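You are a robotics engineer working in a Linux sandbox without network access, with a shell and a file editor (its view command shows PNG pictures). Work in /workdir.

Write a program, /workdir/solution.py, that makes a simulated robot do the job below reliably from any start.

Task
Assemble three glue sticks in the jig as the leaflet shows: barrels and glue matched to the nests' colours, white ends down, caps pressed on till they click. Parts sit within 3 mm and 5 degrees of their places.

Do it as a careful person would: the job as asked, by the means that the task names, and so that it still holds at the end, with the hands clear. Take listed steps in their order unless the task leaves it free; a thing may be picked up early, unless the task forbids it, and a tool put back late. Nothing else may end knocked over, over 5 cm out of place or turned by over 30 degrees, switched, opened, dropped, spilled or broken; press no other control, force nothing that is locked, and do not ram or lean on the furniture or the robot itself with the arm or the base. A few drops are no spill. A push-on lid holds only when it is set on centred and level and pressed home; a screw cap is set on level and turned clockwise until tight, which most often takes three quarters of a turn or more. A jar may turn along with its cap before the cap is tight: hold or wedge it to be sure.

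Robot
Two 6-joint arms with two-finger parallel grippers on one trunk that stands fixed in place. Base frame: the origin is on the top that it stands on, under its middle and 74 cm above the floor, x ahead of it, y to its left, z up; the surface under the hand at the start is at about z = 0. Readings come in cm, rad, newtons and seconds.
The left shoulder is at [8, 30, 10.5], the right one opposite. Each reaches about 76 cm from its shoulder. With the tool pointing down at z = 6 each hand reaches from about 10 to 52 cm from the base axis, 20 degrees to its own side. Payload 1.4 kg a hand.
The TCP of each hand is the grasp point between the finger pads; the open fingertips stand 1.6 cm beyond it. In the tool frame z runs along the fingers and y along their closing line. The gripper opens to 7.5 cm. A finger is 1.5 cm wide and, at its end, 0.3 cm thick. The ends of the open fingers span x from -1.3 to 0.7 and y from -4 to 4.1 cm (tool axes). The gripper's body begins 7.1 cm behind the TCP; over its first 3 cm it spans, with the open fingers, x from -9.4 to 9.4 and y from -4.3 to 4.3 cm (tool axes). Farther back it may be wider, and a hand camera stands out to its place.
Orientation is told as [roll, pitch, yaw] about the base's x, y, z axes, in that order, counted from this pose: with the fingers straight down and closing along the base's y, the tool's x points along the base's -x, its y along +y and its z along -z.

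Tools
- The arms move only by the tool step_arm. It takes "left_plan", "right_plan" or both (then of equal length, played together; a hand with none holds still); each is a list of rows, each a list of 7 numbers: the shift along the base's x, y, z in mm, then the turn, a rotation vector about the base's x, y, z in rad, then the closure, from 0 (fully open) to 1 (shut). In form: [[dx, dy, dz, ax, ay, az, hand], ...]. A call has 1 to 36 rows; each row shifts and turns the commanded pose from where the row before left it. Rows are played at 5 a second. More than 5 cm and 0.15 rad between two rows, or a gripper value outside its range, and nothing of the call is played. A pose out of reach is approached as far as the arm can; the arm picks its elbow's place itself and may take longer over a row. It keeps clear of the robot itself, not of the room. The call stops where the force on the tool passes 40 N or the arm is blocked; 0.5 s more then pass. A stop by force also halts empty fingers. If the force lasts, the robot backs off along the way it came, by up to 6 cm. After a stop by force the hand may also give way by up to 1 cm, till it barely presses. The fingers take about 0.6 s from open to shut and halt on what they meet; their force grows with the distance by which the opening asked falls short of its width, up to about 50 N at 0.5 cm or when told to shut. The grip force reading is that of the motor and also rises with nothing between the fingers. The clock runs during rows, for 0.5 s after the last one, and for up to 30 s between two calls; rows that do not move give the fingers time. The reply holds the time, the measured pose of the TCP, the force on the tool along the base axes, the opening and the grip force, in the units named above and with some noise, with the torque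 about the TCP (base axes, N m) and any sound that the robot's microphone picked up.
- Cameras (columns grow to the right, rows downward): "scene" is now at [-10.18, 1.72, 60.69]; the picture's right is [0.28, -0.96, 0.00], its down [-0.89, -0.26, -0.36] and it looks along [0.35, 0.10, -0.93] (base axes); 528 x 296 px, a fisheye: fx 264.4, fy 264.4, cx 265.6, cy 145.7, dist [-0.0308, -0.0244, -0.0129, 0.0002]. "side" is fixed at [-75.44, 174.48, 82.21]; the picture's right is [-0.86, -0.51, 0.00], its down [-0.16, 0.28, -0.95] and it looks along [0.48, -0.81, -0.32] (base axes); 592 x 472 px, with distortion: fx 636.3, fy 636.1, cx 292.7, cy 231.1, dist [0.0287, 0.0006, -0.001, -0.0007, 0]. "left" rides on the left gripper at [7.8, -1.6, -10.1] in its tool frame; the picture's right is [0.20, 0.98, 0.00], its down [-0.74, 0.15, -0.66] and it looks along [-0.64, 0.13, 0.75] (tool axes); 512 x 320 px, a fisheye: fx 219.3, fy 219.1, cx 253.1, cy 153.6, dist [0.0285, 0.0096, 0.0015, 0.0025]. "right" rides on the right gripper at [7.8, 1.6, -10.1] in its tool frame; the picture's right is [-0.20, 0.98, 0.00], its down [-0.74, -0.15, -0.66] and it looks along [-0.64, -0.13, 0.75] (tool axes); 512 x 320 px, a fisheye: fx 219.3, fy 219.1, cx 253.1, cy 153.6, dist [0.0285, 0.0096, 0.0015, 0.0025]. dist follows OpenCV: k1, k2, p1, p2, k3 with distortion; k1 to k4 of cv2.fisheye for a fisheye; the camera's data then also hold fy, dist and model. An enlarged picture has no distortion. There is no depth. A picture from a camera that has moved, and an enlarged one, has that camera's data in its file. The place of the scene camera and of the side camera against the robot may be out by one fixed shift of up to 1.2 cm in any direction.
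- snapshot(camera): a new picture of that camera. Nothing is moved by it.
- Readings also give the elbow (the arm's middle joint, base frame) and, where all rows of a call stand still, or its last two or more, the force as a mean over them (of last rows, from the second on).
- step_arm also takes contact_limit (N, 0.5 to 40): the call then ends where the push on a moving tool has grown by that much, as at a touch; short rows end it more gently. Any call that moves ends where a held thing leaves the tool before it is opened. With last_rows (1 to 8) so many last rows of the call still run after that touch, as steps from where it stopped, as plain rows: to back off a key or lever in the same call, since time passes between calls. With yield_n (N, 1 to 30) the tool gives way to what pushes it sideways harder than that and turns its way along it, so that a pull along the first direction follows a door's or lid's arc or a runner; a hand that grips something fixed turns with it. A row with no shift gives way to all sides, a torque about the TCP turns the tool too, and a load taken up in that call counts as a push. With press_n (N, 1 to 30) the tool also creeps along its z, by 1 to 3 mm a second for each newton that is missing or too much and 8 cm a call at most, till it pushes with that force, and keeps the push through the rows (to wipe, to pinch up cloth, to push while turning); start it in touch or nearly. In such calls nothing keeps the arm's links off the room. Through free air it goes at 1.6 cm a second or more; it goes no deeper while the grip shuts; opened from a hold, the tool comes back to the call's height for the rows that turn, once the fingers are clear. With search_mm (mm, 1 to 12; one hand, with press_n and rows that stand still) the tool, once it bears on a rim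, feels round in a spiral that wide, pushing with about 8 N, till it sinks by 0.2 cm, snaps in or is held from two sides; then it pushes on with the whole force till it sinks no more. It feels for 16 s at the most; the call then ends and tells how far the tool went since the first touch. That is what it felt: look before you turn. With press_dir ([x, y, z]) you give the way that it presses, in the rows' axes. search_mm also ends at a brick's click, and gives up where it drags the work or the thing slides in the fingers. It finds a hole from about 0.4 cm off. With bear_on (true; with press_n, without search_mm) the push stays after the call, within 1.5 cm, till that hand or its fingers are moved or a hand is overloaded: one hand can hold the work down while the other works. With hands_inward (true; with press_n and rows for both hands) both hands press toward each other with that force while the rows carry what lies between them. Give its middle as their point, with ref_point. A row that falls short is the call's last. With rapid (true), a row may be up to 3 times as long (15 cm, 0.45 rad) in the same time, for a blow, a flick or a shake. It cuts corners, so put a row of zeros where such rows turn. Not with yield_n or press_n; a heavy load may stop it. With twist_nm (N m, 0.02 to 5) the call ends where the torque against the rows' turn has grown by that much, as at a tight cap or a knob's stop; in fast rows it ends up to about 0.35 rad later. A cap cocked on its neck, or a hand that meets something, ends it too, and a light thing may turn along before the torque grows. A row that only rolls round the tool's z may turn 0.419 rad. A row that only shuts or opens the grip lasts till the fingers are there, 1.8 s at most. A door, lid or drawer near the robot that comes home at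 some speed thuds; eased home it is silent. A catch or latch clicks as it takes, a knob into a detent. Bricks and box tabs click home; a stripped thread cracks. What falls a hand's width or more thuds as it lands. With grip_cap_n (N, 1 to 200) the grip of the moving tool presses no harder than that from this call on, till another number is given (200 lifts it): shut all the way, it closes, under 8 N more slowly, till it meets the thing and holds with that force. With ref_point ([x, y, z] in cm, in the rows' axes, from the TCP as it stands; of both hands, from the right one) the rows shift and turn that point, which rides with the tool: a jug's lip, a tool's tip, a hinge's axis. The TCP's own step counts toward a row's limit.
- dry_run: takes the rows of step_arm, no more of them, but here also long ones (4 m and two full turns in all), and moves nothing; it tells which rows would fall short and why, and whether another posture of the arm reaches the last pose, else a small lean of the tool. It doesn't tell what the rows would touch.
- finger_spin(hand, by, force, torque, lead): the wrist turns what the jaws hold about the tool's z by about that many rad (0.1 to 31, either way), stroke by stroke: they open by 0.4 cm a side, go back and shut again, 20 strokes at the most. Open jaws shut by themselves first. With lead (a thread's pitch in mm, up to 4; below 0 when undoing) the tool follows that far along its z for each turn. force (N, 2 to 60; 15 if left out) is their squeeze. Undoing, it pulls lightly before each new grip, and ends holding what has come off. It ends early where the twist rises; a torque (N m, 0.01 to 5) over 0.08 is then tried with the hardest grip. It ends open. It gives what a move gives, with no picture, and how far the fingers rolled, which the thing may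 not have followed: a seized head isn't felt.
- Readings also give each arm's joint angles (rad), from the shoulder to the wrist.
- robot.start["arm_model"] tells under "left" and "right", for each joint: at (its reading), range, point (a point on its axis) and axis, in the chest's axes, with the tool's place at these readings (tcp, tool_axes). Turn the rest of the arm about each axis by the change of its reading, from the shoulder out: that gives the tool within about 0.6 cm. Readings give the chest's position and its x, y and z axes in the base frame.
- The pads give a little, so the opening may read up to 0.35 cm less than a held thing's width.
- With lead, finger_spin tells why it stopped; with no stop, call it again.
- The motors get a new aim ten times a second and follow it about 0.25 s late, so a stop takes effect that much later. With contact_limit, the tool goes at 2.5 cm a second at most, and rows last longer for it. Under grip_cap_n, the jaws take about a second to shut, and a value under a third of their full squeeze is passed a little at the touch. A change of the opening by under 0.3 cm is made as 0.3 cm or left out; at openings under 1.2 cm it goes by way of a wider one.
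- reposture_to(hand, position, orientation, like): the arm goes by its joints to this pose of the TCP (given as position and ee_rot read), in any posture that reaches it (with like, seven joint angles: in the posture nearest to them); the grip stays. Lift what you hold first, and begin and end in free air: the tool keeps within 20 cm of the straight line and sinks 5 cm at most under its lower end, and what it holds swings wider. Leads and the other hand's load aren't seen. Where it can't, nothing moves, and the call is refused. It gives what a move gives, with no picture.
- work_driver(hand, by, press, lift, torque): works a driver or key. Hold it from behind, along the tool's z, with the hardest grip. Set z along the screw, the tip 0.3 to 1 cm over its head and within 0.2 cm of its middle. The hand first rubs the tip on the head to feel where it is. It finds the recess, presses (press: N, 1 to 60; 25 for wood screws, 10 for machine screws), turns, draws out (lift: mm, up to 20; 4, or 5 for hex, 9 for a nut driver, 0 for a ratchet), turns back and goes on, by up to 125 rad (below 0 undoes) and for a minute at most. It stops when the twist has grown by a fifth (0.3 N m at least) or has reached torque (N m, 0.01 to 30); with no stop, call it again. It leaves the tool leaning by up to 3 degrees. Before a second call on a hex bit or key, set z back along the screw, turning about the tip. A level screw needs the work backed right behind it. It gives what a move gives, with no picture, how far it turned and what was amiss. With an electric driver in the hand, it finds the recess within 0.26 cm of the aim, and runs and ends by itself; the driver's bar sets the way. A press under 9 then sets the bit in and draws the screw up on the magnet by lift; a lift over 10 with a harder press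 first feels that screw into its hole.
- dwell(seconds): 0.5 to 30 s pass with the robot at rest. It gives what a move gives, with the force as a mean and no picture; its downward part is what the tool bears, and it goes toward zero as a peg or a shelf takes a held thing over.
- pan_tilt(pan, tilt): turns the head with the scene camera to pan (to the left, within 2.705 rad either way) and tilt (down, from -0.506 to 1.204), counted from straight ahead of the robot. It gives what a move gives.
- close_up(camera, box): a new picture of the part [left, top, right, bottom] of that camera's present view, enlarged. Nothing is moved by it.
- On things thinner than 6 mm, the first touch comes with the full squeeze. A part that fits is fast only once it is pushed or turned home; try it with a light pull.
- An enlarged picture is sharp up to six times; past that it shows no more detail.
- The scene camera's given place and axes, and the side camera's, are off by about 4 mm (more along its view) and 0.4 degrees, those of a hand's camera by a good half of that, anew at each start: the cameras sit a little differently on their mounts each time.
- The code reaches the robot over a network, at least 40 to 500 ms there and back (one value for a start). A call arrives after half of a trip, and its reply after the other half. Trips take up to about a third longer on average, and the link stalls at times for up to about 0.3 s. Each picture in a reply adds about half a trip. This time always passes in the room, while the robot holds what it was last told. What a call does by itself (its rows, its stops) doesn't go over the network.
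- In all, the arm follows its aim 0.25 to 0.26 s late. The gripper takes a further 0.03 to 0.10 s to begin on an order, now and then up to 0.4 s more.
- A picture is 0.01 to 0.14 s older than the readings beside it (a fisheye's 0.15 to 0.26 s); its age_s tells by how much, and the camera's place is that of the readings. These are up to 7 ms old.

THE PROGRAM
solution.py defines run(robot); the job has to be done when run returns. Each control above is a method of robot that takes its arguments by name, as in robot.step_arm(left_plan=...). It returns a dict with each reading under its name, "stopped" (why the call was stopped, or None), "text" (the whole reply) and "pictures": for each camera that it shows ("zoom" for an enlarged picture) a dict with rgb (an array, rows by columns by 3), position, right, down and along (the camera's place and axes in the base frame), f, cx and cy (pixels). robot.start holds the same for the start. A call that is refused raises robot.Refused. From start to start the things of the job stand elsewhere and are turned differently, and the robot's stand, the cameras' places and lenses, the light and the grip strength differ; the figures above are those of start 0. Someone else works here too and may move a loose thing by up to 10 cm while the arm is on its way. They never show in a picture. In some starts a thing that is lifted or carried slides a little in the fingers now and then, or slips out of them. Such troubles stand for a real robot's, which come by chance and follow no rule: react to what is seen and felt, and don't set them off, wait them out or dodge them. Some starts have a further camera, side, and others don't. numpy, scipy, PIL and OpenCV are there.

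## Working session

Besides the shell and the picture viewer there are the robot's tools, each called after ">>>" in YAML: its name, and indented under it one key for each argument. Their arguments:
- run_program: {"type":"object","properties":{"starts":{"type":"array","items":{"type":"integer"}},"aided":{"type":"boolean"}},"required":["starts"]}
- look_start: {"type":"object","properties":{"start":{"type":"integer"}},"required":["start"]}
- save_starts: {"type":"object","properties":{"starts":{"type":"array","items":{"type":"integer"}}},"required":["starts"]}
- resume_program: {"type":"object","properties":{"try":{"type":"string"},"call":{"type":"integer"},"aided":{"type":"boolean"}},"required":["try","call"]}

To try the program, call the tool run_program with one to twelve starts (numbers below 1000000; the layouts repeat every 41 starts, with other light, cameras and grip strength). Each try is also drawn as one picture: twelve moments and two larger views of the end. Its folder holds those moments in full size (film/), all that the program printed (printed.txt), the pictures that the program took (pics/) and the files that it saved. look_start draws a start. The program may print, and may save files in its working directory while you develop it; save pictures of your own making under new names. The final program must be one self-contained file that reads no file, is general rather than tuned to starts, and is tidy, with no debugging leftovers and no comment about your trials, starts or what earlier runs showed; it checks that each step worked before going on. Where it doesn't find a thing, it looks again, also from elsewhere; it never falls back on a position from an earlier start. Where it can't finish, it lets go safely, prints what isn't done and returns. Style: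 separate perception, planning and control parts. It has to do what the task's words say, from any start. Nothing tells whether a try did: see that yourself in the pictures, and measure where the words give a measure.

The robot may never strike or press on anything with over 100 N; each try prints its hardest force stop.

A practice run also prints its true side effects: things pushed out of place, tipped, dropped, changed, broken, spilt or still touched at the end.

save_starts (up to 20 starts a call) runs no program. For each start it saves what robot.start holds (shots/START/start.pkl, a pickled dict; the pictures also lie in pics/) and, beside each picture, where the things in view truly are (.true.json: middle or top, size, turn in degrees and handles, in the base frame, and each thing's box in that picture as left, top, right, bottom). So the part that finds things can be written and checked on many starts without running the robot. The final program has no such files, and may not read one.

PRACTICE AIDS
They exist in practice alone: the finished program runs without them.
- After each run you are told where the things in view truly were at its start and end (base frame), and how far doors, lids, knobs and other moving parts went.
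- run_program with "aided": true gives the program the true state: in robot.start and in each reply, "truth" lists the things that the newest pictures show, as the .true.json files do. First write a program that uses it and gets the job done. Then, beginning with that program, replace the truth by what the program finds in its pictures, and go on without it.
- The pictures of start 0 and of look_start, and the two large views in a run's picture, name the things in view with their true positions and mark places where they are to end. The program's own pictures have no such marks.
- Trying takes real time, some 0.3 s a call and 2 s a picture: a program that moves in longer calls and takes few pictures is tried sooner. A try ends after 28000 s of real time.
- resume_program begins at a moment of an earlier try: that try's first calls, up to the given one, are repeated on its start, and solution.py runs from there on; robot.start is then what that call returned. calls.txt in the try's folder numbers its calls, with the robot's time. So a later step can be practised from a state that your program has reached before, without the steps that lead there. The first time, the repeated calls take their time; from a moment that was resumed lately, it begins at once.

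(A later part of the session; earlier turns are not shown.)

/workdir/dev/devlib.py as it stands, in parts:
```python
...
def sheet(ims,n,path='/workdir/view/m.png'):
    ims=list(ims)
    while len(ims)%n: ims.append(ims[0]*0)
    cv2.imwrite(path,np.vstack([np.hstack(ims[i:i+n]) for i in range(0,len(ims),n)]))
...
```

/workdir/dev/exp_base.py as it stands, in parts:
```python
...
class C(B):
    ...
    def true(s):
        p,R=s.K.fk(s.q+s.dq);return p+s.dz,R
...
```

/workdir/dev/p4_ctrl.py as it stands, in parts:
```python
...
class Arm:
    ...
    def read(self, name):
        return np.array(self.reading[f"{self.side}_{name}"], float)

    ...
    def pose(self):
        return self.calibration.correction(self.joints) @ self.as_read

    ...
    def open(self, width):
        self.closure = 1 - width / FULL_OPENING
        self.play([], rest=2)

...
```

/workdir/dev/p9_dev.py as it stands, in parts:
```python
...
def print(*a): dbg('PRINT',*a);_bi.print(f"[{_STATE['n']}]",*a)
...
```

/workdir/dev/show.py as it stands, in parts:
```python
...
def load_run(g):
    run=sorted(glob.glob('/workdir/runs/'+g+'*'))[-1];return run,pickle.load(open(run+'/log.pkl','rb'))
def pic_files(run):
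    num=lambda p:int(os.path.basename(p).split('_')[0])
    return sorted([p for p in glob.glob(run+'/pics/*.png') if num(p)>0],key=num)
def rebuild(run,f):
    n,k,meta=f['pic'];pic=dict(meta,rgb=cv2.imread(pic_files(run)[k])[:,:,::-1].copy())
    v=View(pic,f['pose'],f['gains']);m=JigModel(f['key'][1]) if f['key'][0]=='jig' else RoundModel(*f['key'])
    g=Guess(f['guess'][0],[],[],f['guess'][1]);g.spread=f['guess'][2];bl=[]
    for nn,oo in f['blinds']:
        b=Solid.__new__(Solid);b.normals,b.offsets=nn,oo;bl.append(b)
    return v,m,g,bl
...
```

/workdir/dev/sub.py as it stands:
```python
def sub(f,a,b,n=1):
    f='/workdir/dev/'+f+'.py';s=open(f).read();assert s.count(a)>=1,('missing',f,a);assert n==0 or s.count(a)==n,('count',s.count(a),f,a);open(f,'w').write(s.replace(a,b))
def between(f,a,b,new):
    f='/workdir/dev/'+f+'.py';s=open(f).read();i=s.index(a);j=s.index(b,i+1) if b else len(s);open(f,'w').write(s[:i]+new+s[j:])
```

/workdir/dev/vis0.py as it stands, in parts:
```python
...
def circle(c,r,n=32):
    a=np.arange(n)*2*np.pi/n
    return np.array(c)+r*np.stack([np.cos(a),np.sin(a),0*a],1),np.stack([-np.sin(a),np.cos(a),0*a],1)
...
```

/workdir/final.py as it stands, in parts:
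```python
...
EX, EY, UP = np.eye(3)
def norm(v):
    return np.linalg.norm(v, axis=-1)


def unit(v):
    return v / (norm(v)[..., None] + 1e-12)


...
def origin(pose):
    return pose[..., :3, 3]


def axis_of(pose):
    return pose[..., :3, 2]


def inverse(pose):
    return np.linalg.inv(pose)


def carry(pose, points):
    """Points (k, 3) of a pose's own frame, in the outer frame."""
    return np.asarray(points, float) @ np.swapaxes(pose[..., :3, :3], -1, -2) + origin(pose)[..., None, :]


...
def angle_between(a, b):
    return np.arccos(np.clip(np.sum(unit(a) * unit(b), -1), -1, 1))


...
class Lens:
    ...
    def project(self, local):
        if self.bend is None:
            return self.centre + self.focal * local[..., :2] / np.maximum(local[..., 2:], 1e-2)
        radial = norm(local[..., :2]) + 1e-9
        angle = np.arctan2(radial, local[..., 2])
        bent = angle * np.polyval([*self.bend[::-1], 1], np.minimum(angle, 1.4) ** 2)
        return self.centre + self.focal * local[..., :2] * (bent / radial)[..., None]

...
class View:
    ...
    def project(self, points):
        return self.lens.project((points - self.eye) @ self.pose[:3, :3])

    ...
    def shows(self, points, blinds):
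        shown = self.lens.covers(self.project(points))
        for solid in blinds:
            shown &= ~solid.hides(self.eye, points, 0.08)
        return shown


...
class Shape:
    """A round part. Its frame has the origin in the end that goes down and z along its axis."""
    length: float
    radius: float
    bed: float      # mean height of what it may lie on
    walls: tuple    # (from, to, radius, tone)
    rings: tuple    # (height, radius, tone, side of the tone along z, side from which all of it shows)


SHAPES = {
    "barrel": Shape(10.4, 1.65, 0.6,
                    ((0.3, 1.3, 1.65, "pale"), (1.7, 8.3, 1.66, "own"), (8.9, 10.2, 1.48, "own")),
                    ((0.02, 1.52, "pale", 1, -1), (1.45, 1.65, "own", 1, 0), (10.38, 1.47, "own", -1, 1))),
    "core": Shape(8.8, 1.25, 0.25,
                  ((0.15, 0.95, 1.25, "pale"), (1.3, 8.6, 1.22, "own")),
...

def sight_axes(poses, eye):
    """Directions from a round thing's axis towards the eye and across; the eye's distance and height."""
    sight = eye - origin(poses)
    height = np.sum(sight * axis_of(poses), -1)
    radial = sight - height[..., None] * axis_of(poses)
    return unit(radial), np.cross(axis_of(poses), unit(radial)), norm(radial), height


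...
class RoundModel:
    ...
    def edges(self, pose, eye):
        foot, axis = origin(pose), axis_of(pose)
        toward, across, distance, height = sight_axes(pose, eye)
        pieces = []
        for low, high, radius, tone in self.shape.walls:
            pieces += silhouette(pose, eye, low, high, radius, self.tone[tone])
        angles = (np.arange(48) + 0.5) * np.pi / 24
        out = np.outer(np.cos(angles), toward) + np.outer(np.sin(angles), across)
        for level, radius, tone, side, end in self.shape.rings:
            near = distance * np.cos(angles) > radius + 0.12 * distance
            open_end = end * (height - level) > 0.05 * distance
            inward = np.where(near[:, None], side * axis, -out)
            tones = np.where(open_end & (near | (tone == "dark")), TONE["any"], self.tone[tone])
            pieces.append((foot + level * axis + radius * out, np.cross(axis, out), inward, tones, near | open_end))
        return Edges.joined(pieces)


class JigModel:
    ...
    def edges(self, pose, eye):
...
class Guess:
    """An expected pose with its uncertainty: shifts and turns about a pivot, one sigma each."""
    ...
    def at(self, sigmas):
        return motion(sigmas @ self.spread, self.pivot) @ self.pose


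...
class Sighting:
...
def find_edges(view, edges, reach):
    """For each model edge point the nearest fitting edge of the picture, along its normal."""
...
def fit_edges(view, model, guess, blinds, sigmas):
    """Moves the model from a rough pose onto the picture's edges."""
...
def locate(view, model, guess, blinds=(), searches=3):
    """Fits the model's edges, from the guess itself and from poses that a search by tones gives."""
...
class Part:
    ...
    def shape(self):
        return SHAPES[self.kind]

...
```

```bash
cd /workdir; cat > dev/t_acc.py <<'EOF'
exec(open('/workdir/dev/show.py').read().split("if __name__")[0])
# estimated offset (held foot - mouth) against the true one, in camera-azimuth axes (along sight, across, up)
rows={}
for g in sys.argv[2:]:
  for run in sorted(glob.glob('/workdir/runs/'+g+'*')):
    L=pickle.load(open(run+'/log.pkl','rb'));F=L['fits']
    for i,f in enumerate(F):
        if f['who']!='find_mouth' or F[i-1]['who']!='measure_grip' or not f['truth']: continue
        h=F[i-1]
        if sys.argv[1]=='refit':
            v,m,gg,bl=rebuild(run,h);Sh=locate(v,m,gg,bl);v,m,gg,bl=rebuild(run,f);Sm=locate(v,m,gg,bl,0 if f['key'][0]=='jig' else 2)
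        else: Sh,Sm=Sighting(**h['result']),Sighting(**f['result'])
        kind=h['key'][0];sh=SHAPES[kind];eye=origin(f['pose'])
        mouth0=f['guess'][1];mouth=carry(Sm.pose@inverse(f['guess'][0]),[mouth0])[0]
        c=origin(Sh.pose)+sh.length/2*axis_of(Sh.pose)
        T=[t for t in f['truth'] if t['name'].endswith(kind)];t=min(T,key=lambda t:norm(np.array(t['centre'])-c))
        if kind=='barrel': tm=mouth0
        else:
            b=min([t for t in f['truth'] if t['name'].endswith('barrel')],key=lambda t:norm(np.array(t['centre'])[:2]-mouth[:2]));tm=np.array(b['centre'])+5.2*UP
        a=unit((mouth-eye)*[1,1,0]);B=np.array([a,np.cross(UP,a),UP])
        e=B@((c-mouth)-(np.array(t['centre'])-tm))
        rows.setdefault(kind,[]).append(e)
        print(run[-11:],f['pic'][0],kind,'err',e,'held',B@(c-t['centre']),'mouth',B@(mouth-tm),'elev %.0f dist %.0f'%(np.degrees(np.arcsin(unit(eye-mouth)[2])),norm(eye-mouth)),'tilt %.1f/%s'%(np.degrees(angle_between(axis_of(Sh.pose),UP)),t['tilt']),'sup %.2f %.2f'%(Sh.support,Sm.support),'' if Sh.sure and Sm.sure else 'UNSURE')
for k,v in rows.items(): print(k,len(v),np.mean(v,0),np.std(v,0))
EOF
python3 dev/t_acc.py log 013
```

```text
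/013_start0 39 barrel err [-0.08 -0.44 -0.05] held [-0.24 -0.4  -0.1 ] mouth [-0.15  0.04 -0.05] elev 22 dist 14 tilt 0.7/2 sup 0.85 0.38 UNSURE
/013_start0 43 barrel err [-0.28 -0.01 -0.06] held [-0.24 -0.36 -0.1 ] mouth [ 0.04 -0.35 -0.04] elev 14 dist 13 tilt 0.7/2 sup 0.83 0.90 
/013_start0 51 barrel err [-0.16 -0.02 -0.08] held [-0.15 -0.34 -0.12] mouth [ 0.01 -0.32 -0.05] elev 9 dist 13 tilt 0.6/2 sup 0.83 0.85 
/013_start0 66 barrel err [ 0.02 -0.03  0.1 ] held [-0.01 -0.35 -0.05] mouth [-0.03 -0.33 -0.15] elev 6 dist 13 tilt 2.1/5 sup 0.71 0.78 
/013_start0 71 barrel err [-0.21  0.01  0.03] held [-0.16 -0.27 -0.  ] mouth [ 0.05 -0.28 -0.03] elev 12 dist 13 tilt 2.0/3 sup 0.81 0.92 
/013_start0 80 barrel err [-0.38 -0.02 -0.05] held [-0.36 -0.3  -0.11] mouth [ 0.01 -0.28 -0.06] elev 6 dist 12 tilt 0.8/1 sup 0.77 0.82 
/013_start0 89 barrel err [-0.31 -0.05 -0.08] held [-0.29 -0.39 -0.13] mouth [ 0.02 -0.35 -0.04] elev 6 dist 12 tilt 0.6/1 sup 0.78 0.76 
/013_start0 100 barrel err [-0.24 -0.41  0.02] held [-0.23 -0.45 -0.01] mouth [ 0.01 -0.04 -0.04] elev 8 dist 13 tilt 0.3/1 sup 0.84 0.42 UNSURE
/013_start0 104 barrel err [-0.18  0.05 -0.01] held [-0.17 -0.31 -0.04] mouth [ 0.01 -0.36 -0.03] elev 12 dist 13 tilt 0.4/1 sup 0.82 0.87 
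/013_start0 112 barrel err [-0.21  0.05 -0.04] held [-0.18 -0.3  -0.05] mouth [ 0.03 -0.35 -0.01] elev 6 dist 12 tilt 0.3/1 sup 0.79 0.80 
/013_start0 137 barrel err [-0.23 -0.38 -0.03] held [-0.18 -0.27 -0.12] mouth [ 0.05  0.12 -0.09] elev 21 dist 14 tilt 1.9/1 sup 0.61 0.38 UNSURE
/013_start0 145 barrel err [-0.23  0.06  0.01] held [-0.19 -0.28 -0.08] mouth [ 0.04 -0.34 -0.08] elev 17 dist 13 tilt 0.2/1 sup 0.67 0.87 
/013_start0 150 barrel err [-0.22 -0.03 -0.07] held [-0.17 -0.28 -0.15] mouth [ 0.05 -0.25 -0.08] elev 12 dist 13 tilt 0.2/1 sup 0.62 0.90 
/013_start0 156 barrel err [-0.19  0.06 -0.08] held [-0.08 -0.13 -0.17] mouth [ 0.11 -0.19 -0.09] elev 12 dist 13 tilt 0.3/1 sup 0.60 0.89 
/013_start0 179 barrel err [-0.37 -0.31 -0.12] held [-0.18 -0.21 -0.16] mouth [ 0.19  0.11 -0.04] elev 21 dist 14 tilt 1.1/2 sup 0.82 0.29 UNSURE
/013_start0 184 barrel err [-0.18  0.1  -0.05] held [-0.11 -0.2  -0.13] mouth [ 0.07 -0.3  -0.08] elev 15 dist 13 tilt 0.4/1 sup 0.81 0.95 
/013_start0 192 barrel err [-0.32  0.14 -0.05] held [-0.24 -0.12 -0.17] mouth [ 0.08 -0.26 -0.12] elev 10 dist 13 tilt 0.5/1 sup 0.72 0.85 
/013_start0 201 barrel err [-0.35  0.09 -0.09] held [-0.2  -0.09 -0.23] mouth [ 0.15 -0.19 -0.14] elev 10 dist 13 tilt 0.8/1 sup 0.75 0.88 
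/013_start0 210 barrel err [-0.25  0.1  -0.02] held [-0.12 -0.08 -0.14] mouth [ 0.13 -0.18 -0.13] elev 12 dist 13 tilt 0.7/1 sup 0.82 0.92 
/013_start0 212 barrel err [-0.18 -0.17 -0.17] held [-0.14 -0.18 -0.14] mouth [ 0.03 -0.01  0.02] elev 14 dist 13 tilt 0.7/2 sup 0.81 0.33 UNSURE
/013_start0 217 barrel err [-0.3   0.13 -0.06] held [-0.16 -0.09 -0.19] mouth [ 0.14 -0.21 -0.13] elev 9 dist 13 tilt 0.6/1 sup 0.74 0.87 
/013_start0 225 barrel err [-0.29  0.13 -0.05] held [-0.21 -0.15 -0.16] mouth [ 0.08 -0.28 -0.11] elev 10 dist 13 tilt 0.5/1 sup 0.74 0.93 
/013_start0 251 core err [ 0.2   0.06 -0.16] held [-0.01 -0.22  0.05] mouth [-0.21 -0.29  0.21] elev 50 dist 18 tilt 2.7/3 sup 0.85 0.79 
/013_start0 258 core err [ 0.2   0.11 -0.16] held [ 0.03 -0.21  0.04] mouth [-0.17 -0.31  0.2 ] elev 49 dist 18 tilt 0.4/1 sup 0.78 0.75 
/013_start0 266 core err [ 0.23  0.06 -0.22] held [-0.01 -0.26  0.04] mouth [-0.24 -0.31  0.26] elev 47 dist 17 tilt 0.3/1 sup 0.91 0.81 
/013_start0 268 core err [ 0.24  0.01 -0.18] held [-0.01 -0.34  0.08] mouth [-0.25 -0.34  0.26] elev 46 dist 17 tilt 0.4/0 sup 0.92 0.82 
/013_start0 294 core err [ 0.54  0.07 -0.16] held [ 0.1  -0.11 -0.02] mouth [-0.43 -0.18  0.14] elev 39 dist 16 tilt 2.0/2 sup 0.86 0.97 
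/013_start0 298 core err [ 0.45  0.06 -0.14] held [ 0.02 -0.29 -0.01] mouth [-0.43 -0.36  0.14] elev 35 dist 16 tilt 1.1/1 sup 0.88 0.95 
/013_start0 302 core err [ 0.33  0.06 -0.14] held [ 0.1  -0.27 -0.01] mouth [-0.23 -0.33  0.13] elev 31 dist 15 tilt 0.4/1 sup 0.86 0.77 
/013_start0 311 core err [ 0.27  0.06 -0.16] held [ 0.02 -0.29 -0.06] mouth [-0.24 -0.34  0.1 ] elev 31 dist 15 tilt 0.7/1 sup 0.86 0.77 
/013_start0 338 core err [ 0.32  0.03 -0.32] held [ 0.11 -0.07 -0.15] mouth [-0.22 -0.1   0.17] elev 47 dist 18 tilt 2.4/2 sup 0.84 0.70 
/013_start0 347 core err [ 0.3   0.05 -0.24] held [ 0.17 -0.18 -0.14] mouth [-0.13 -0.23  0.11] elev 46 dist 18 tilt 0.4/1 sup 0.85 0.65 
/013_start0 349 core err [ 0.35  0.05 -0.34] held [ 0.14 -0.22 -0.16] mouth [-0.2  -0.26  0.19] elev 44 dist 17 tilt 0.5/1 sup 0.86 0.78 
/013_start0 353 core err [ 0.35  0.06 -0.32] held [ 0.14 -0.14 -0.13] mouth [-0.21 -0.2   0.19] elev 44 dist 17 tilt 0.4/1 sup 0.86 0.78 
/013_start0 383 cap err [ 0.12  0.02 -0.26] held [-0.07  0.3  -0.06] mouth [-0.2   0.28  0.2 ] elev 48 dist 16 tilt 2.3/2 sup 0.84 0.63 
/013_start0 392 cap err [ 0.14 -0.01 -0.18] held [-0.05  0.16 -0.02] mouth [-0.19  0.17  0.16] elev 44 dist 16 tilt 0.2/1 sup 0.84 0.56 
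/013_start0 394 cap err [ 0.15 -0.02 -0.35] held [-0.15  0.12 -0.11] mouth [-0.3   0.15  0.24] elev 38 dist 14 tilt 0.3/1 sup 0.86 0.64 
/013_start0 401 cap err [ 0.17 -0.04 -0.14] held [-0.21  0.17 -0.14] mouth [-0.38  0.2   0.  ] elev 39 dist 15 tilt 0.6/1 sup 0.86 0.71 
/013_start0 445 cap err [ 0.2  -0.06 -0.08] held [ 0.1   0.29 -0.03] mouth [-0.1   0.35  0.05] elev 48 dist 16 tilt 3.0/3 sup 0.88 0.64 
/013_start0 453 cap err [ 0.19 -0.02 -0.14] held [ 0.07  0.16 -0.03] mouth [-0.12  0.18  0.1 ] elev 44 dist 16 tilt 0.7/0 sup 0.83 0.59 
/013_start0 458 cap err [ 0.14 -0.08 -0.02] held [-0.    0.07 -0.  ] mouth [-0.14  0.15  0.02] elev 40 dist 15 tilt 1.1/1 sup 0.81 0.54 
/013_start0 508 cap err [ 0.37 -0.05  0.06] held [0.33 0.29 0.01] mouth [-0.04  0.35 -0.06] elev 48 dist 17 tilt 2.3/3 sup 0.87 0.41 UNSURE
/013_start0 512 cap err [ 0.1   0.02 -0.03] held [0.25 0.32 0.12] mouth [0.15 0.31 0.15] elev 44 dist 16 tilt 0.1/1 sup 0.89 0.57 
/013_start0 517 cap err [ 0.15  0.   -0.1 ] held [0.25 0.18 0.01] mouth [0.1  0.18 0.11] elev 40 dist 14 tilt 0.2/1 sup 0.86 0.61 
/013_start0 519 cap err [ 0.2  -0.03 -0.1 ] held [0.28 0.14 0.02] mouth [0.08 0.17 0.13] elev 39 dist 14 tilt 0.2/1 sup 0.88 0.57 
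013_start17 39 barrel err [ 0.51  0.03 -0.04] held [ 0.44 -0.16 -0.09] mouth [-0.07 -0.19 -0.05] elev 21 dist 14 tilt 0.7/1 sup 0.83 0.94 
013_start17 42 barrel err [ 0.45 -0.01 -0.01] held [ 0.42 -0.26 -0.08] mouth [-0.03 -0.25 -0.06] elev 13 dist 13 tilt 0.8/1 sup 0.89 0.95 
013_start17 49 barrel err [ 0.42 -0.02 -0.  ] held [ 0.42 -0.19 -0.08] mouth [ 0.   -0.17 -0.08] elev 8 dist 13 tilt 0.8/1 sup 0.94 0.87 
013_start17 51 barrel err [ 0.42 -0.02 -0.  ] held [ 0.44 -0.16 -0.1 ] mouth [ 0.02 -0.14 -0.09] elev 8 dist 13 tilt 0.9/1 sup 0.87 0.89 
013_start17 76 barrel err [ 0.51 -0.02 -0.04] held [ 0.4  -0.2  -0.18] mouth [-0.11 -0.18 -0.14] elev 25 dist 14 tilt 0.9/1 sup 0.53 0.93 
013_start17 83 barrel err [ 0.49 -0.1   0.03] held [ 0.42 -0.14 -0.11] mouth [-0.06 -0.04 -0.14] elev 18 dist 14 tilt 1.1/1 sup 0.66 0.91 
013_start17 86 barrel err [ 0.46 -0.1  -0.05] held [ 0.46 -0.06 -0.2 ] mouth [-0.01  0.04 -0.15] elev 13 dist 14 tilt 0.9/1 sup 0.64 0.89 
013_start17 88 barrel err [ 0.46 -0.14 -0.05] held [ 0.44 -0.1  -0.2 ] mouth [-0.02  0.04 -0.15] elev 13 dist 14 tilt 0.6/1 sup 0.69 0.89 
013_start17 98 barrel err [ 0.57 -0.12 -0.  ] held [ 0.5  -0.1  -0.12] mouth [-0.06  0.02 -0.12] elev 16 dist 14 tilt 0.3/1 sup 0.68 0.92 
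013_start17 100 barrel err [ 0.44 -0.09 -0.01] held [ 0.39 -0.14 -0.12] mouth [-0.04 -0.04 -0.12] elev 18 dist 14 tilt 0.4/1 sup 0.67 0.92 
013_start17 108 barrel err [ 0.46 -0.14 -0.02] held [ 0.42 -0.21 -0.15] mouth [-0.05 -0.07 -0.14] elev 14 dist 14 tilt 0.8/1 sup 0.62 0.89 
013_start17 111 barrel err [ 0.43 -0.13 -0.02] held [ 0.38 -0.22 -0.15] mouth [-0.06 -0.09 -0.14] elev 14 dist 13 tilt 0.4/1 sup 0.65 0.88 
013_start17 137 barrel err [ 0.73 -0.51 -0.07] held [ 0.68 -0.34 -0.14] mouth [-0.05  0.17 -0.08] elev 21 dist 14 tilt 0.8/1 sup 0.60 0.96 
013_start17 144 barrel err [ 0.71 -0.49 -0.05] held [ 0.69 -0.22 -0.13] mouth [-0.02  0.27 -0.08] elev 15 dist 14 tilt 0.2/0 sup 0.65 0.89 
013_start17 147 barrel err [ 0.7  -0.5  -0.05] held [ 0.73 -0.2  -0.17] mouth [ 0.03  0.3  -0.12] elev 11 dist 14 tilt 0.4/0 sup 0.62 0.87 
013_start17 177 core err [ 0.33  0.07 -0.23] held [ 0.85 -0.1  -0.04] mouth [ 0.52 -0.17  0.19] elev 51 dist 19 tilt 2.4/3 sup 0.68 0.75 
013_start17 182 core err [ 0.29  0.05 -0.2 ] held [ 0.82 -0.23  0.03] mouth [ 0.53 -0.28  0.24] elev 49 dist 18 tilt 0.8/1 sup 0.70 0.82 
013_start17 187 core err [ 0.45  0.06 -0.14] held [ 0.85 -0.21  0.02] mouth [ 0.4  -0.27  0.16] elev 47 dist 17 tilt 0.4/1 sup 0.71 0.91 
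013_start17 196 core err [ 0.42  0.02 -0.16] held [ 0.81 -0.28  0.03] mouth [ 0.39 -0.3   0.19] elev 46 dist 17 tilt 0.3/1 sup 0.70 0.92 
013_start17 224 core err [ 0.48  0.02 -0.14] held [ 0.95 -0.06  0.01] mouth [ 0.47 -0.08  0.14] elev 47 dist 18 tilt 2.4/4 sup 0.69 0.71 
013_start17 233 core err [ 0.34  0.01 -0.29] held [ 0.9  -0.14 -0.09] mouth [ 0.56 -0.16  0.2 ] elev 48 dist 18 tilt 0.1/1 sup 0.70 0.73 
013_start17 242 core err [ 0.41  0.04 -0.16] held [ 0.82 -0.21 -0.04] mouth [ 0.41 -0.25  0.12] elev 46 dist 17 tilt 0.3/1 sup 0.67 0.96 
013_start17 249 core err [ 0.46  0.01 -0.19] held [ 0.86 -0.25 -0.09] mouth [ 0.4  -0.26  0.11] elev 46 dist 17 tilt 0.4/1 sup 0.67 0.96 
013_start17 263 core err [-0.05  0.07 -0.09] held [ 0.54 -0.21 -0.2 ] mouth [ 0.59 -0.28 -0.11] elev 43 dist 17 tilt 1.5/2 sup 0.64 0.56 
013_start17 269 core err [ 0.48  0.   -0.33] held [ 0.91 -0.24 -0.18] mouth [ 0.43 -0.24  0.15] elev 48 dist 18 tilt 6.0/8 sup 0.72 0.92 
013_start17 273 core err [ 0.53  0.02 -0.35] held [ 0.99 -0.11 -0.22] mouth [ 0.46 -0.13  0.13] elev 49 dist 18 tilt 0.6/2 sup 0.72 0.90 
013_start17 278 core err [ 0.47  0.03 -0.41] held [ 1.   -0.14 -0.25] mouth [ 0.54 -0.17  0.15] elev 49 dist 18 tilt 0.5/2 sup 0.73 0.89 
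013_start17 283 core err [ 0.46  0.07 -0.3 ] held [ 0.91 -0.09 -0.18] mouth [ 0.45 -0.16  0.11] elev 52 dist 18 tilt 1.2/1 sup 0.70 0.91 
013_start17 287 core err [ 0.42  0.01 -0.34] held [ 0.89 -0.19 -0.22] mouth [ 0.47 -0.2   0.12] elev 52 dist 19 tilt 0.4/1 sup 0.75 0.92 
013_start17 291 core err [ 0.46  0.05 -0.32] held [ 0.89 -0.21 -0.21] mouth [ 0.43 -0.25  0.12] elev 50 dist 18 tilt 0.8/1 sup 0.72 0.90 
013_start17 321 core err [ 0.38  0.04 -0.22] held [ 0.87  0.02 -0.16] mouth [ 0.49 -0.02  0.07] elev 51 dist 19 tilt 2.0/1 sup 0.72 0.60 
013_start17 329 core err [ 0.4   0.03 -0.33] held [ 0.85 -0.14 -0.15] mouth [ 0.45 -0.17  0.18] elev 48 dist 18 tilt 1.1/1 sup 0.69 0.77 
013_start17 337 core err [ 0.5   0.01 -0.35] held [ 0.94 -0.18 -0.14] mouth [ 0.44 -0.19  0.21] elev 46 dist 18 tilt 0.9/1 sup 0.70 0.83 
013_start17 343 core err [ 0.46 -0.01 -0.38] held [ 0.9  -0.09 -0.17] mouth [ 0.44 -0.08  0.21] elev 46 dist 18 tilt 0.9/1 sup 0.71 0.86 
013_start17 378 cap err [-0.05 -0.16 -0.02] held [-0.05 -0.27  0.01] mouth [ 0.01 -0.11  0.03] elev 48 dist 16 tilt 2.4/2 sup 0.76 0.68 
013_start17 381 cap err [-0.03  0.   -0.14] held [-0.11 -0.2   0.02] mouth [-0.08 -0.21  0.16] elev 44 dist 16 tilt 0.4/0 sup 0.79 0.53 
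013_start17 385 cap err [ 0.17  0.   -0.11] held [-0.12 -0.29  0.  ] mouth [-0.29 -0.29  0.11] elev 40 dist 14 tilt 0.7/0 sup 0.86 0.66 
013_start17 389 cap err [ 0.13 -0.02 -0.12] held [-0.13 -0.3  -0.06] mouth [-0.26 -0.28  0.06] elev 40 dist 15 tilt 0.7/0 sup 0.83 0.68 
013_start17 437 cap err [-0.12 -0.03  0.16] held [-0.05 -0.23  0.22] mouth [ 0.07 -0.2   0.06] elev 47 dist 16 tilt 2.7/3 sup 0.85 0.69 
013_start17 443 cap err [ 0.01 -0.11  0.15] held [ 0.01 -0.39  0.31] mouth [ 0.   -0.28  0.16] elev 45 dist 16 tilt 0.7/1 sup 0.86 0.51 
013_start17 449 cap err [ 0.01 -0.01  0.  ] held [-0.05 -0.34  0.19] mouth [-0.06 -0.33  0.19] elev 40 dist 14 tilt 0.9/1 sup 0.81 0.63 
013_start17 452 cap err [ 0.09 -0.03  0.07] held [ 0.02 -0.38  0.26] mouth [-0.06 -0.35  0.19] elev 40 dist 14 tilt 1.0/1 sup 0.86 0.58 
013_start17 507 cap err [ 0.01 -0.07  0.66] held [-0.07 -0.22  0.57] mouth [-0.09 -0.15 -0.09] elev 43 dist 16 tilt 2.9/3 sup 0.90 0.52 
013_start17 516 cap err [ 0.23 -0.02  0.66] held [ 0.01 -0.24  0.57] mouth [-0.22 -0.22 -0.09] elev 40 dist 15 tilt 0.5/1 sup 0.88 0.46 UNSURE
013_start17 520 cap err [0.04 0.01 0.57] held [-0.01 -0.33  0.46] mouth [-0.05 -0.34 -0.11] elev 34 dist 14 tilt 0.4/1 sup 0.94 0.61 
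013_start17 529 cap err [0.06 0.01 0.52] held [ 0.   -0.3   0.45] mouth [-0.06 -0.31 -0.07] elev 34 dist 14 tilt 0.1/0 sup 0.90 0.61 
barrel 37 [ 0.07 -0.09 -0.04] [0.38 0.19 0.05]
core 31 [ 0.37  0.04 -0.24] [0.12 0.03 0.09]
cap 23 [ 0.11 -0.03  0.05] [0.11 0.04 0.28]
```

```bash
cd /workdir; python3 dev/show.py 013_start17 'n in (187,242) and who in("find_mouth","measure_grip")' 720 2; python3 -c "
import json,glob
f=glob.glob('/workdir/shots/0/pics/*scene.true.json')[0]
for t in json.load(open(f))['things']: print(t)"
```

```text
4
{'name': 'yellow stick barrel', 'centre': [28.9, 22.5, 2.6], 'size': [3.3, 3.3, 10.4], 'yaw': -90.0, 'tilt': 91, 'foot_top_z': [0.9, 4.3], 'box': [220, 57, 245, 94]}
{'name': 'yellow glue core', 'centre': [19.0, -25.0, 4.8], 'size': [2.5, 2.5, 8.8], 'yaw': -98.0, 'tilt': 0, 'foot_top_z': [0.4, 9.2], 'box': [391, 139, 414, 162]}
{'name': 'purple stick barrel', 'centre': [28.9, 35.5, 2.6], 'size': [3.3, 3.3, 10.4], 'yaw': -90.0, 'tilt': 91, 'foot_top_z': [0.9, 4.3], 'box': [179, 49, 204, 85]}
{'name': 'purple glue core', 'centre': [18.1, -31.0, 4.8], 'size': [2.5, 2.5, 8.8], 'yaw': -98.0, 'tilt': 0, 'foot_top_z': [0.4, 9.2], 'box': [410, 149, 433, 170]}
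{'name': 'blue stick barrel', 'centre': [28.9, 29.0, 2.6], 'size': [3.3, 3.3, 10.4], 'yaw': -90.0, 'tilt': 91, 'foot_top_z': [0.9, 4.3], 'box': [199, 53, 223, 89]}
{'name': 'blue glue core', 'centre': [19.8, -19.1, 4.8], 'size': [2.5, 2.5, 8.8], 'yaw': -98.0, 'tilt': 0, 'foot_top_z': [0.4, 9.2], 'box': [371, 129, 393, 152]}
{'name': 'jumbo stick cap', 'centre': [37.9, -28.7, 1.9], 'size': [3.6, 3.6, 2.9], 'yaw': -121.0, 'tilt': 0, 'foot_top_z': [0.4, 3.3], 'box': [403, 91, 418, 108]}
{'name': 'jumbo stick cap', 'centre': [34.9, -33.9, 1.9], 'size': [3.6, 3.6, 2.9], 'yaw': -121.0, 'tilt': 0, 'foot_top_z': [0.4, 3.3], 'box': [418, 106, 432, 121]}
{'name': 'jumbo stick cap', 'centre': [31.8, -39.0, 1.9], 'size': [3.6, 3.6, 2.9], 'yaw': -121.0, 'tilt': 0, 'foot_top_z': [0.4, 3.3], 'box': [431, 119, 445, 135]}
{'name': 'stick cap tray', 'centre': [34.9, -33.9, 0.6], 'size': [20.0, 8.0, 1.2], 'yaw': -121.0, 'tilt': 0, 'foot_top_z': [0.0, 1.2], 'box': [393, 85, 449, 146]}
{'name': 'glue core tray', 'centre': [19.0, -25.0, 0.6], 'size': [20.0, 8.0, 1.2], 'yaw': -98.0, 'tilt': 0, 'foot_top_z': [0.0, 1.2], 'box': [359, 129, 426, 183]}
{'name': 'leaflet', 'centre': [55.0, 1.7, 13.3], 'size': [42.0, 19.3, 26.5], 'yaw': -86.0, 'tilt': 0, 'foot_top_z': [0.0, 26.5], 'box': [252, -50, 427, 76]}
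```

View /workdir/view/m.png

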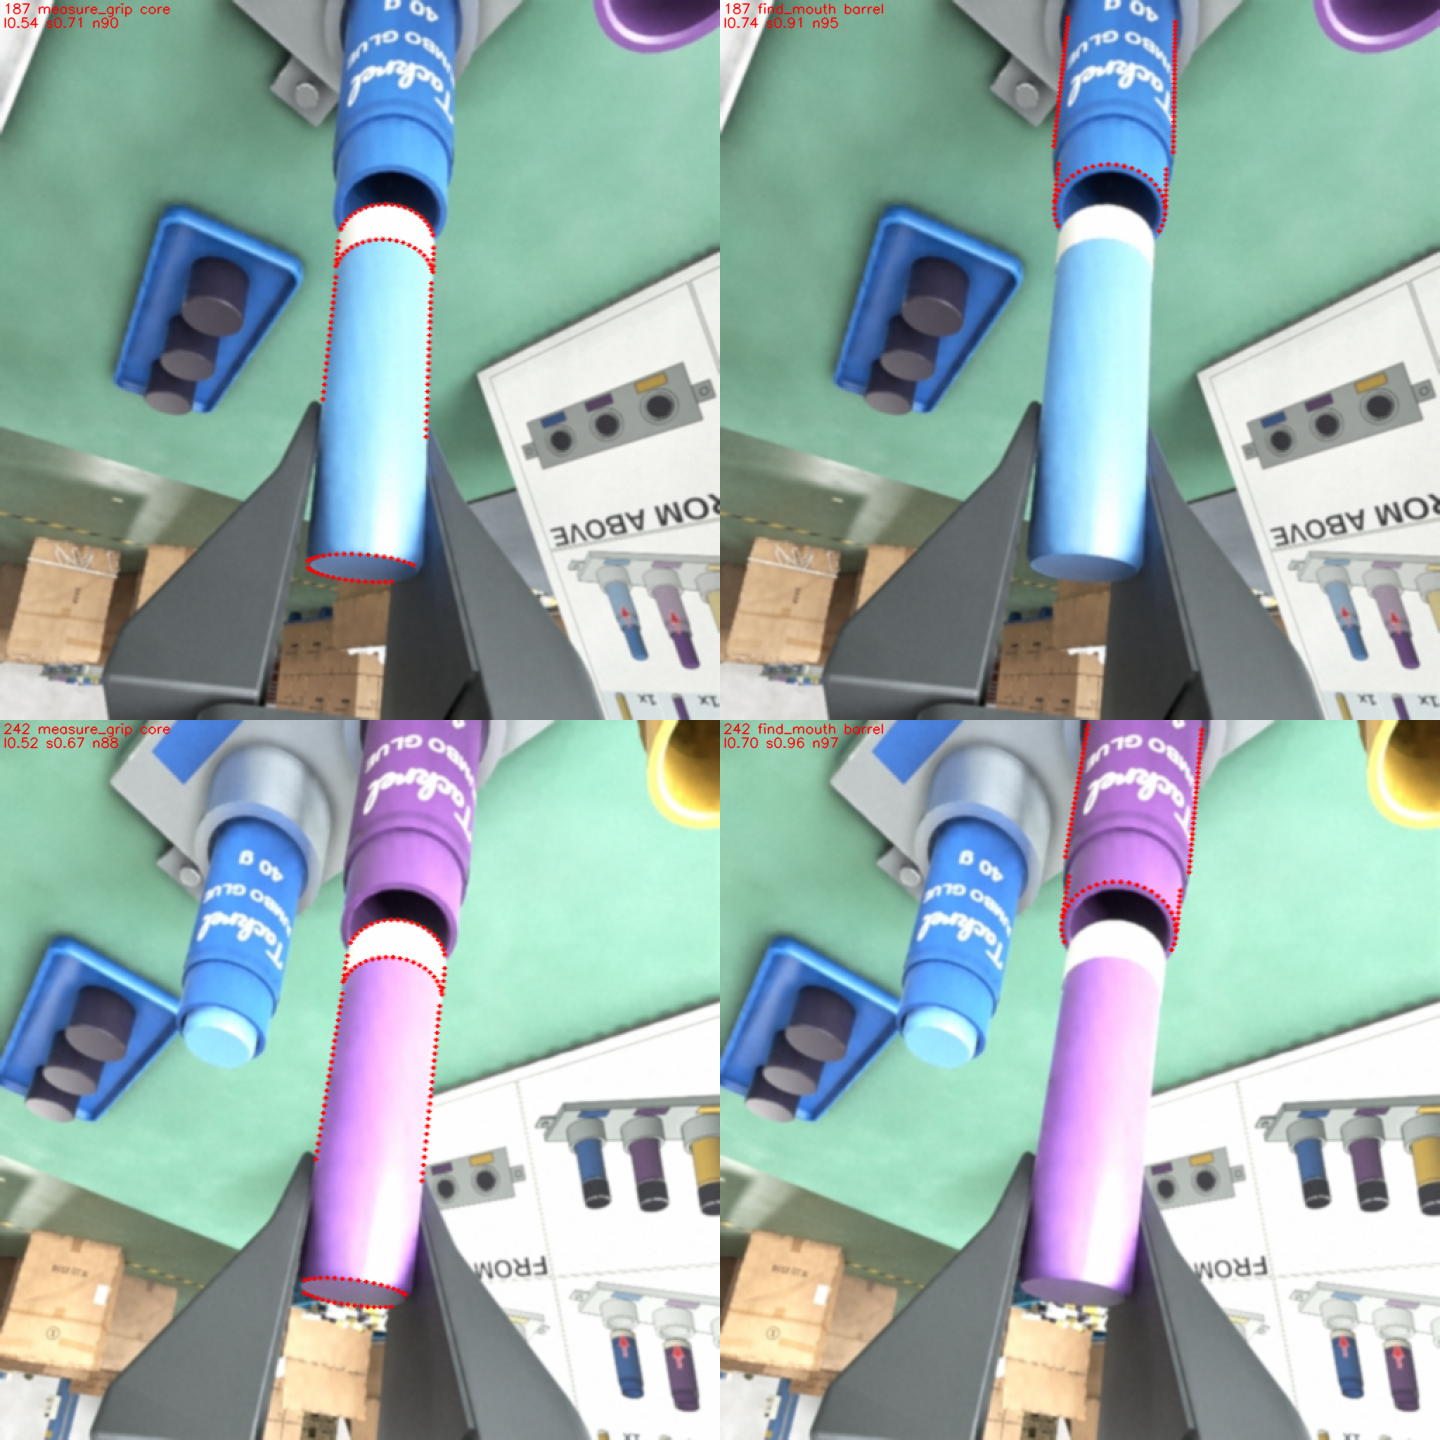

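```bash
cd /workdir; cat > dev/t_zoom.py <<'EOF'
exec(open('/workdir/dev/show.py').read().split("if __name__")[0])
ims=[]
for spec in sys.argv[1:]:
    g,n,who,lvl=spec.split(':');run,L=load_run(g)
    f=[f for f in L['fits'] if f['pic'][0]==int(n) and f['who']==who][0]
    v,m,gg,bl=rebuild(run,f);pose=f['result']['pose'];c=carry(pose,[(0,0,float(lvl))])[0]
    px=v.project(c);r=norm(v.project(c+2.3*v.pose[:3,0])-px)
    im=cv2.imread(pic_files(run)[f['pic'][1]]);s=250/r
    M=np.array([[s,0,250-s*px[0]],[0,s,250-s*px[1]]]);im=cv2.warpAffine(im,M,(500,500),flags=cv2.INTER_CUBIC)
    e=m.edges(pose,v.eye);vis=e.facing&v.shows(e.points,bl)
    for p in (v.project(e.points)[vis]-px)*s+250: cv2.circle(im,(int(p[0]*16),int(p[1]*16)),16,(0,0,255),-1,cv2.LINE_AA,4)
    cv2.putText(im,spec,(3,13),0,0.45,(0,0,255),1);ims.append(im)
sheet(ims,3)
EOF
python3 dev/t_zoom.py 013_start17:177:find_mouth:9.8 013_start17:378:find_mouth:10 013_start17:49:measure_grip:0.8 013_start17:49:measure_grip:9.5 013_start0:266:measure_grip:8.3 013_start0:401:measure_grip:1.4
```

```text
(no output)
```

View /workdir/view/m.png

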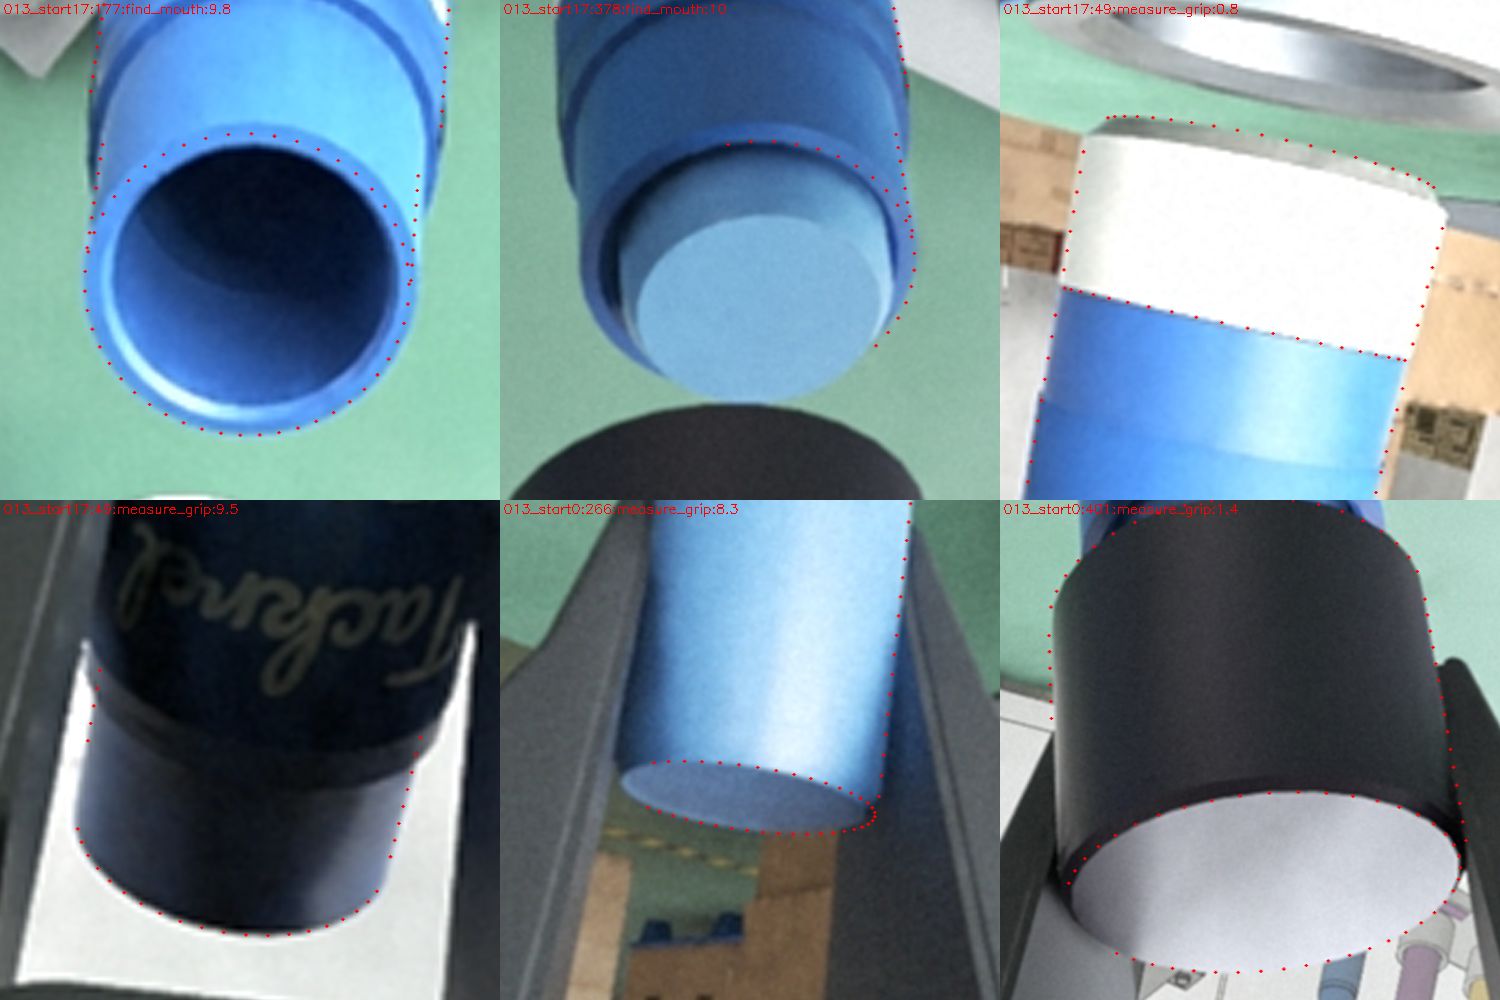

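```bash
cd /workdir; python3 - <<'EOF'
exec(open('dev/sub.py').read())
between('p2_see','    rings: tuple    #','def sight_axes','''    rings: tuple    # (height, radius, tone, side of the tone along z or 0 on an end face, end that shows all of it)


SHAPES = {
    "barrel": Shape(10.4, 1.65, 0.6,
                    ((0.3, 1.3, 1.65, "pale"), (1.7, 8.5, 1.66, "own"), (9.0, 10.2, 1.5, "own")),
                    ((0.0, 1.52, "pale", 1, -1), (1.45, 1.65, "own", 1, 0), (8.75, 1.65, "any", -1, 0),
                     (10.4, 1.5, "own", -1, 1), (10.4, 1.34, "any", 0, 1))),
    "core": Shape(8.8, 1.25, 0.25,
                  ((0.15, 0.95, 1.25, "pale"), (1.3, 8.5, 1.22, "own")),
                  ((0.0, 1.25, "pale", 1, -1), (1.1, 1.25, "own", 1, 0), (8.8, 1.1, "own", -1, 1))),
    "cap": Shape(2.9, 1.8, 0.25,
                 ((0.1, 2.7, 1.8, "dark"),),
                 ((0.0, 1.8, "dark", 1, -1), (2.9, 1.72, "dark", -1, 1))),
}


''')
sub('p2_see','''            near = distance * np.cos(angles) > radius + 0.12 * distance
''','''            near = (distance * np.cos(angles) > radius + 0.12 * distance) & (side != 0)
''')
EOF
cat > dev/t_shape.py <<'EOF'
exec(open('/workdir/dev/show.py').read().split("if __name__")[0])
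import dataclasses
np.set_printoptions(precision=3)
def getp(sh): return np.array([w[2] for w in sh.walls]+[x for r in sh.rings for x in r[:2]])
def setp(sh,p):
    n=len(sh.walls)
    return dataclasses.replace(sh,walls=tuple((w[0],w[1],p[i],w[3]) for i,w in enumerate(sh.walls)),rings=tuple((p[n+2*i],p[n+2*i+1],*r[2:]) for i,r in enumerate(sh.rings)))
data={k:[] for k in SHAPES}
for g in sys.argv[1:]:
  for run in sorted(glob.glob('/workdir/runs/'+g+'*')):
    L=pickle.load(open(run+'/log.pkl','rb'))
    for f in L['fits']:
        if f['key'][0]!='jig' and f['who'] in('sight','measure_grip','find_mouth') and Sighting(**f['result']).sure: data[f['key'][0]].append((run,f))
for kind,D in data.items():
    p0=getp(SHAPES[kind]);p=p0.copy();D=D[::max(1,len(D)//70)]
    sig=np.array([0.03]*len(SHAPES[kind].walls)+[x for r in SHAPES[kind].rings for x in (0.003 if r[0] in(0,SHAPES[kind].length) else 0.1,0.1)])
    poses=[f['result']['pose'] for _,f in D]
    for it in range(4):
        H=np.diag(1/sig**2);b=(p0-p)/sig**2;cnt=np.zeros(len(p));sups=[]
        for j,(run,f) in enumerate(D):
            v,m,gg,bl=rebuild(run,f);m.shape=setp(SHAPES[kind],p)
            G=Guess(poses[j],0.5*np.eye(3),0.03*poses[j][:3,:2].T,origin(poses[j])+m.shape.length/2*axis_of(poses[j]))
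            S=fit_edges(v,m,G,bl,np.zeros(5));poses[j]=S.pose;sups.append(S.support)
            ppc=v.lens.focal[0]/norm(origin(S.pose)-v.eye);reach=max(2.5,0.08*ppc)
            e=m.edges(S.pose,v.eye);off,nrm,found=find_edges(v,e,reach);found&=e.facing&v.shows(e.points,bl)
            px=v.project(e.points);cols=[]
            for k in range(len(p)):
                m.shape=setp(SHAPES[kind],p+1e-3*np.eye(len(p))[k]);cols.append(np.sum((v.project(m.edges(S.pose,v.eye).points)-px)*nrm,1)/1e-3)
            A=np.array(cols).T;G.pose=S.pose
            B=np.array([np.sum((v.project(carry(G.at(1e-3*np.eye(5)[k])@inverse(S.pose),e.points))-px)*nrm,1)/1e-3 for k in range(5)]).T
            w=found/(1+(off/(reach/2))**2)/(0.05*ppc)**2
            BB=np.linalg.inv(B.T*w@B+np.eye(5));AB=A.T*w@B
            H+=A.T*w@A-AB@BB@AB.T;b+=A.T@(w*off)-AB@BB@(B.T@(w*off));cnt+=(np.abs(A)>0.05*ppc).T@found.astype(float)
        p=p+np.linalg.solve(H,b);print(kind,len(D),'sup %.3f'%np.mean(sups),p)
    print('  sd',np.sqrt(np.diag(np.linalg.inv(H))),'n',cnt.astype(int))
EOF
time python3 dev/t_shape.py 013
```

```text
barrel 107 sup 0.744 [ 1.673  1.673  1.51   0.     1.495  1.434  1.64   8.797  1.655 10.394  1.509 10.405  1.335]
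barrel 107 sup 0.809 [ 1.679  1.677  1.513  0.     1.484  1.416  1.65   8.808  1.653 10.395  1.512 10.405  1.332]
barrel 107 sup 0.810 [ 1.68   1.678  1.513  0.     1.482  1.413  1.652  8.808  1.652 10.395  1.513 10.405  1.331]
barrel 107 sup 0.806 [ 1.679  1.678  1.514  0.     1.482  1.412  1.652  8.808  1.65  10.395  1.513 10.405  1.331]
  sd [0.002 0.002 0.002 0.003 0.006 0.004 0.01  0.003 0.003 0.002 0.002 0.002 0.002] n [ 725 4304  958 1322 1322  932  624 1765 1765 2023 2023 1091 1091]
core 47 sup 0.814 [1.261 1.22  0.    1.242 1.08  1.242 8.8   1.1  ]
core 47 sup 0.819 [1.262 1.22  0.    1.242 1.073 1.24  8.8   1.101]
core 47 sup 0.820 [1.262 1.22  0.    1.243 1.071 1.239 8.8   1.101]
core 47 sup 0.820 [1.262 1.22  0.    1.243 1.071 1.239 8.8   1.101]
  sd [0.003 0.002 0.003 0.005 0.009 0.005 0.003 0.003] n [ 358 1953  793  793  675  675 1766 1766]
cap 41 sup 0.804 [ 1.773 -0.001  1.772  2.901  1.697]
cap 41 sup 0.809 [ 1.766 -0.001  1.767  2.901  1.689]
cap 41 sup 0.806 [ 1.763 -0.     1.766  2.9    1.687]
cap 41 sup 0.802 [ 1.763 -0.     1.766  2.9    1.686]
  sd [0.005 0.003 0.009 0.003 0.005] n [ 550  749  749 1773 1795]
real	0m54.761s
user	0m54.150s
sys	0m0.660s
```

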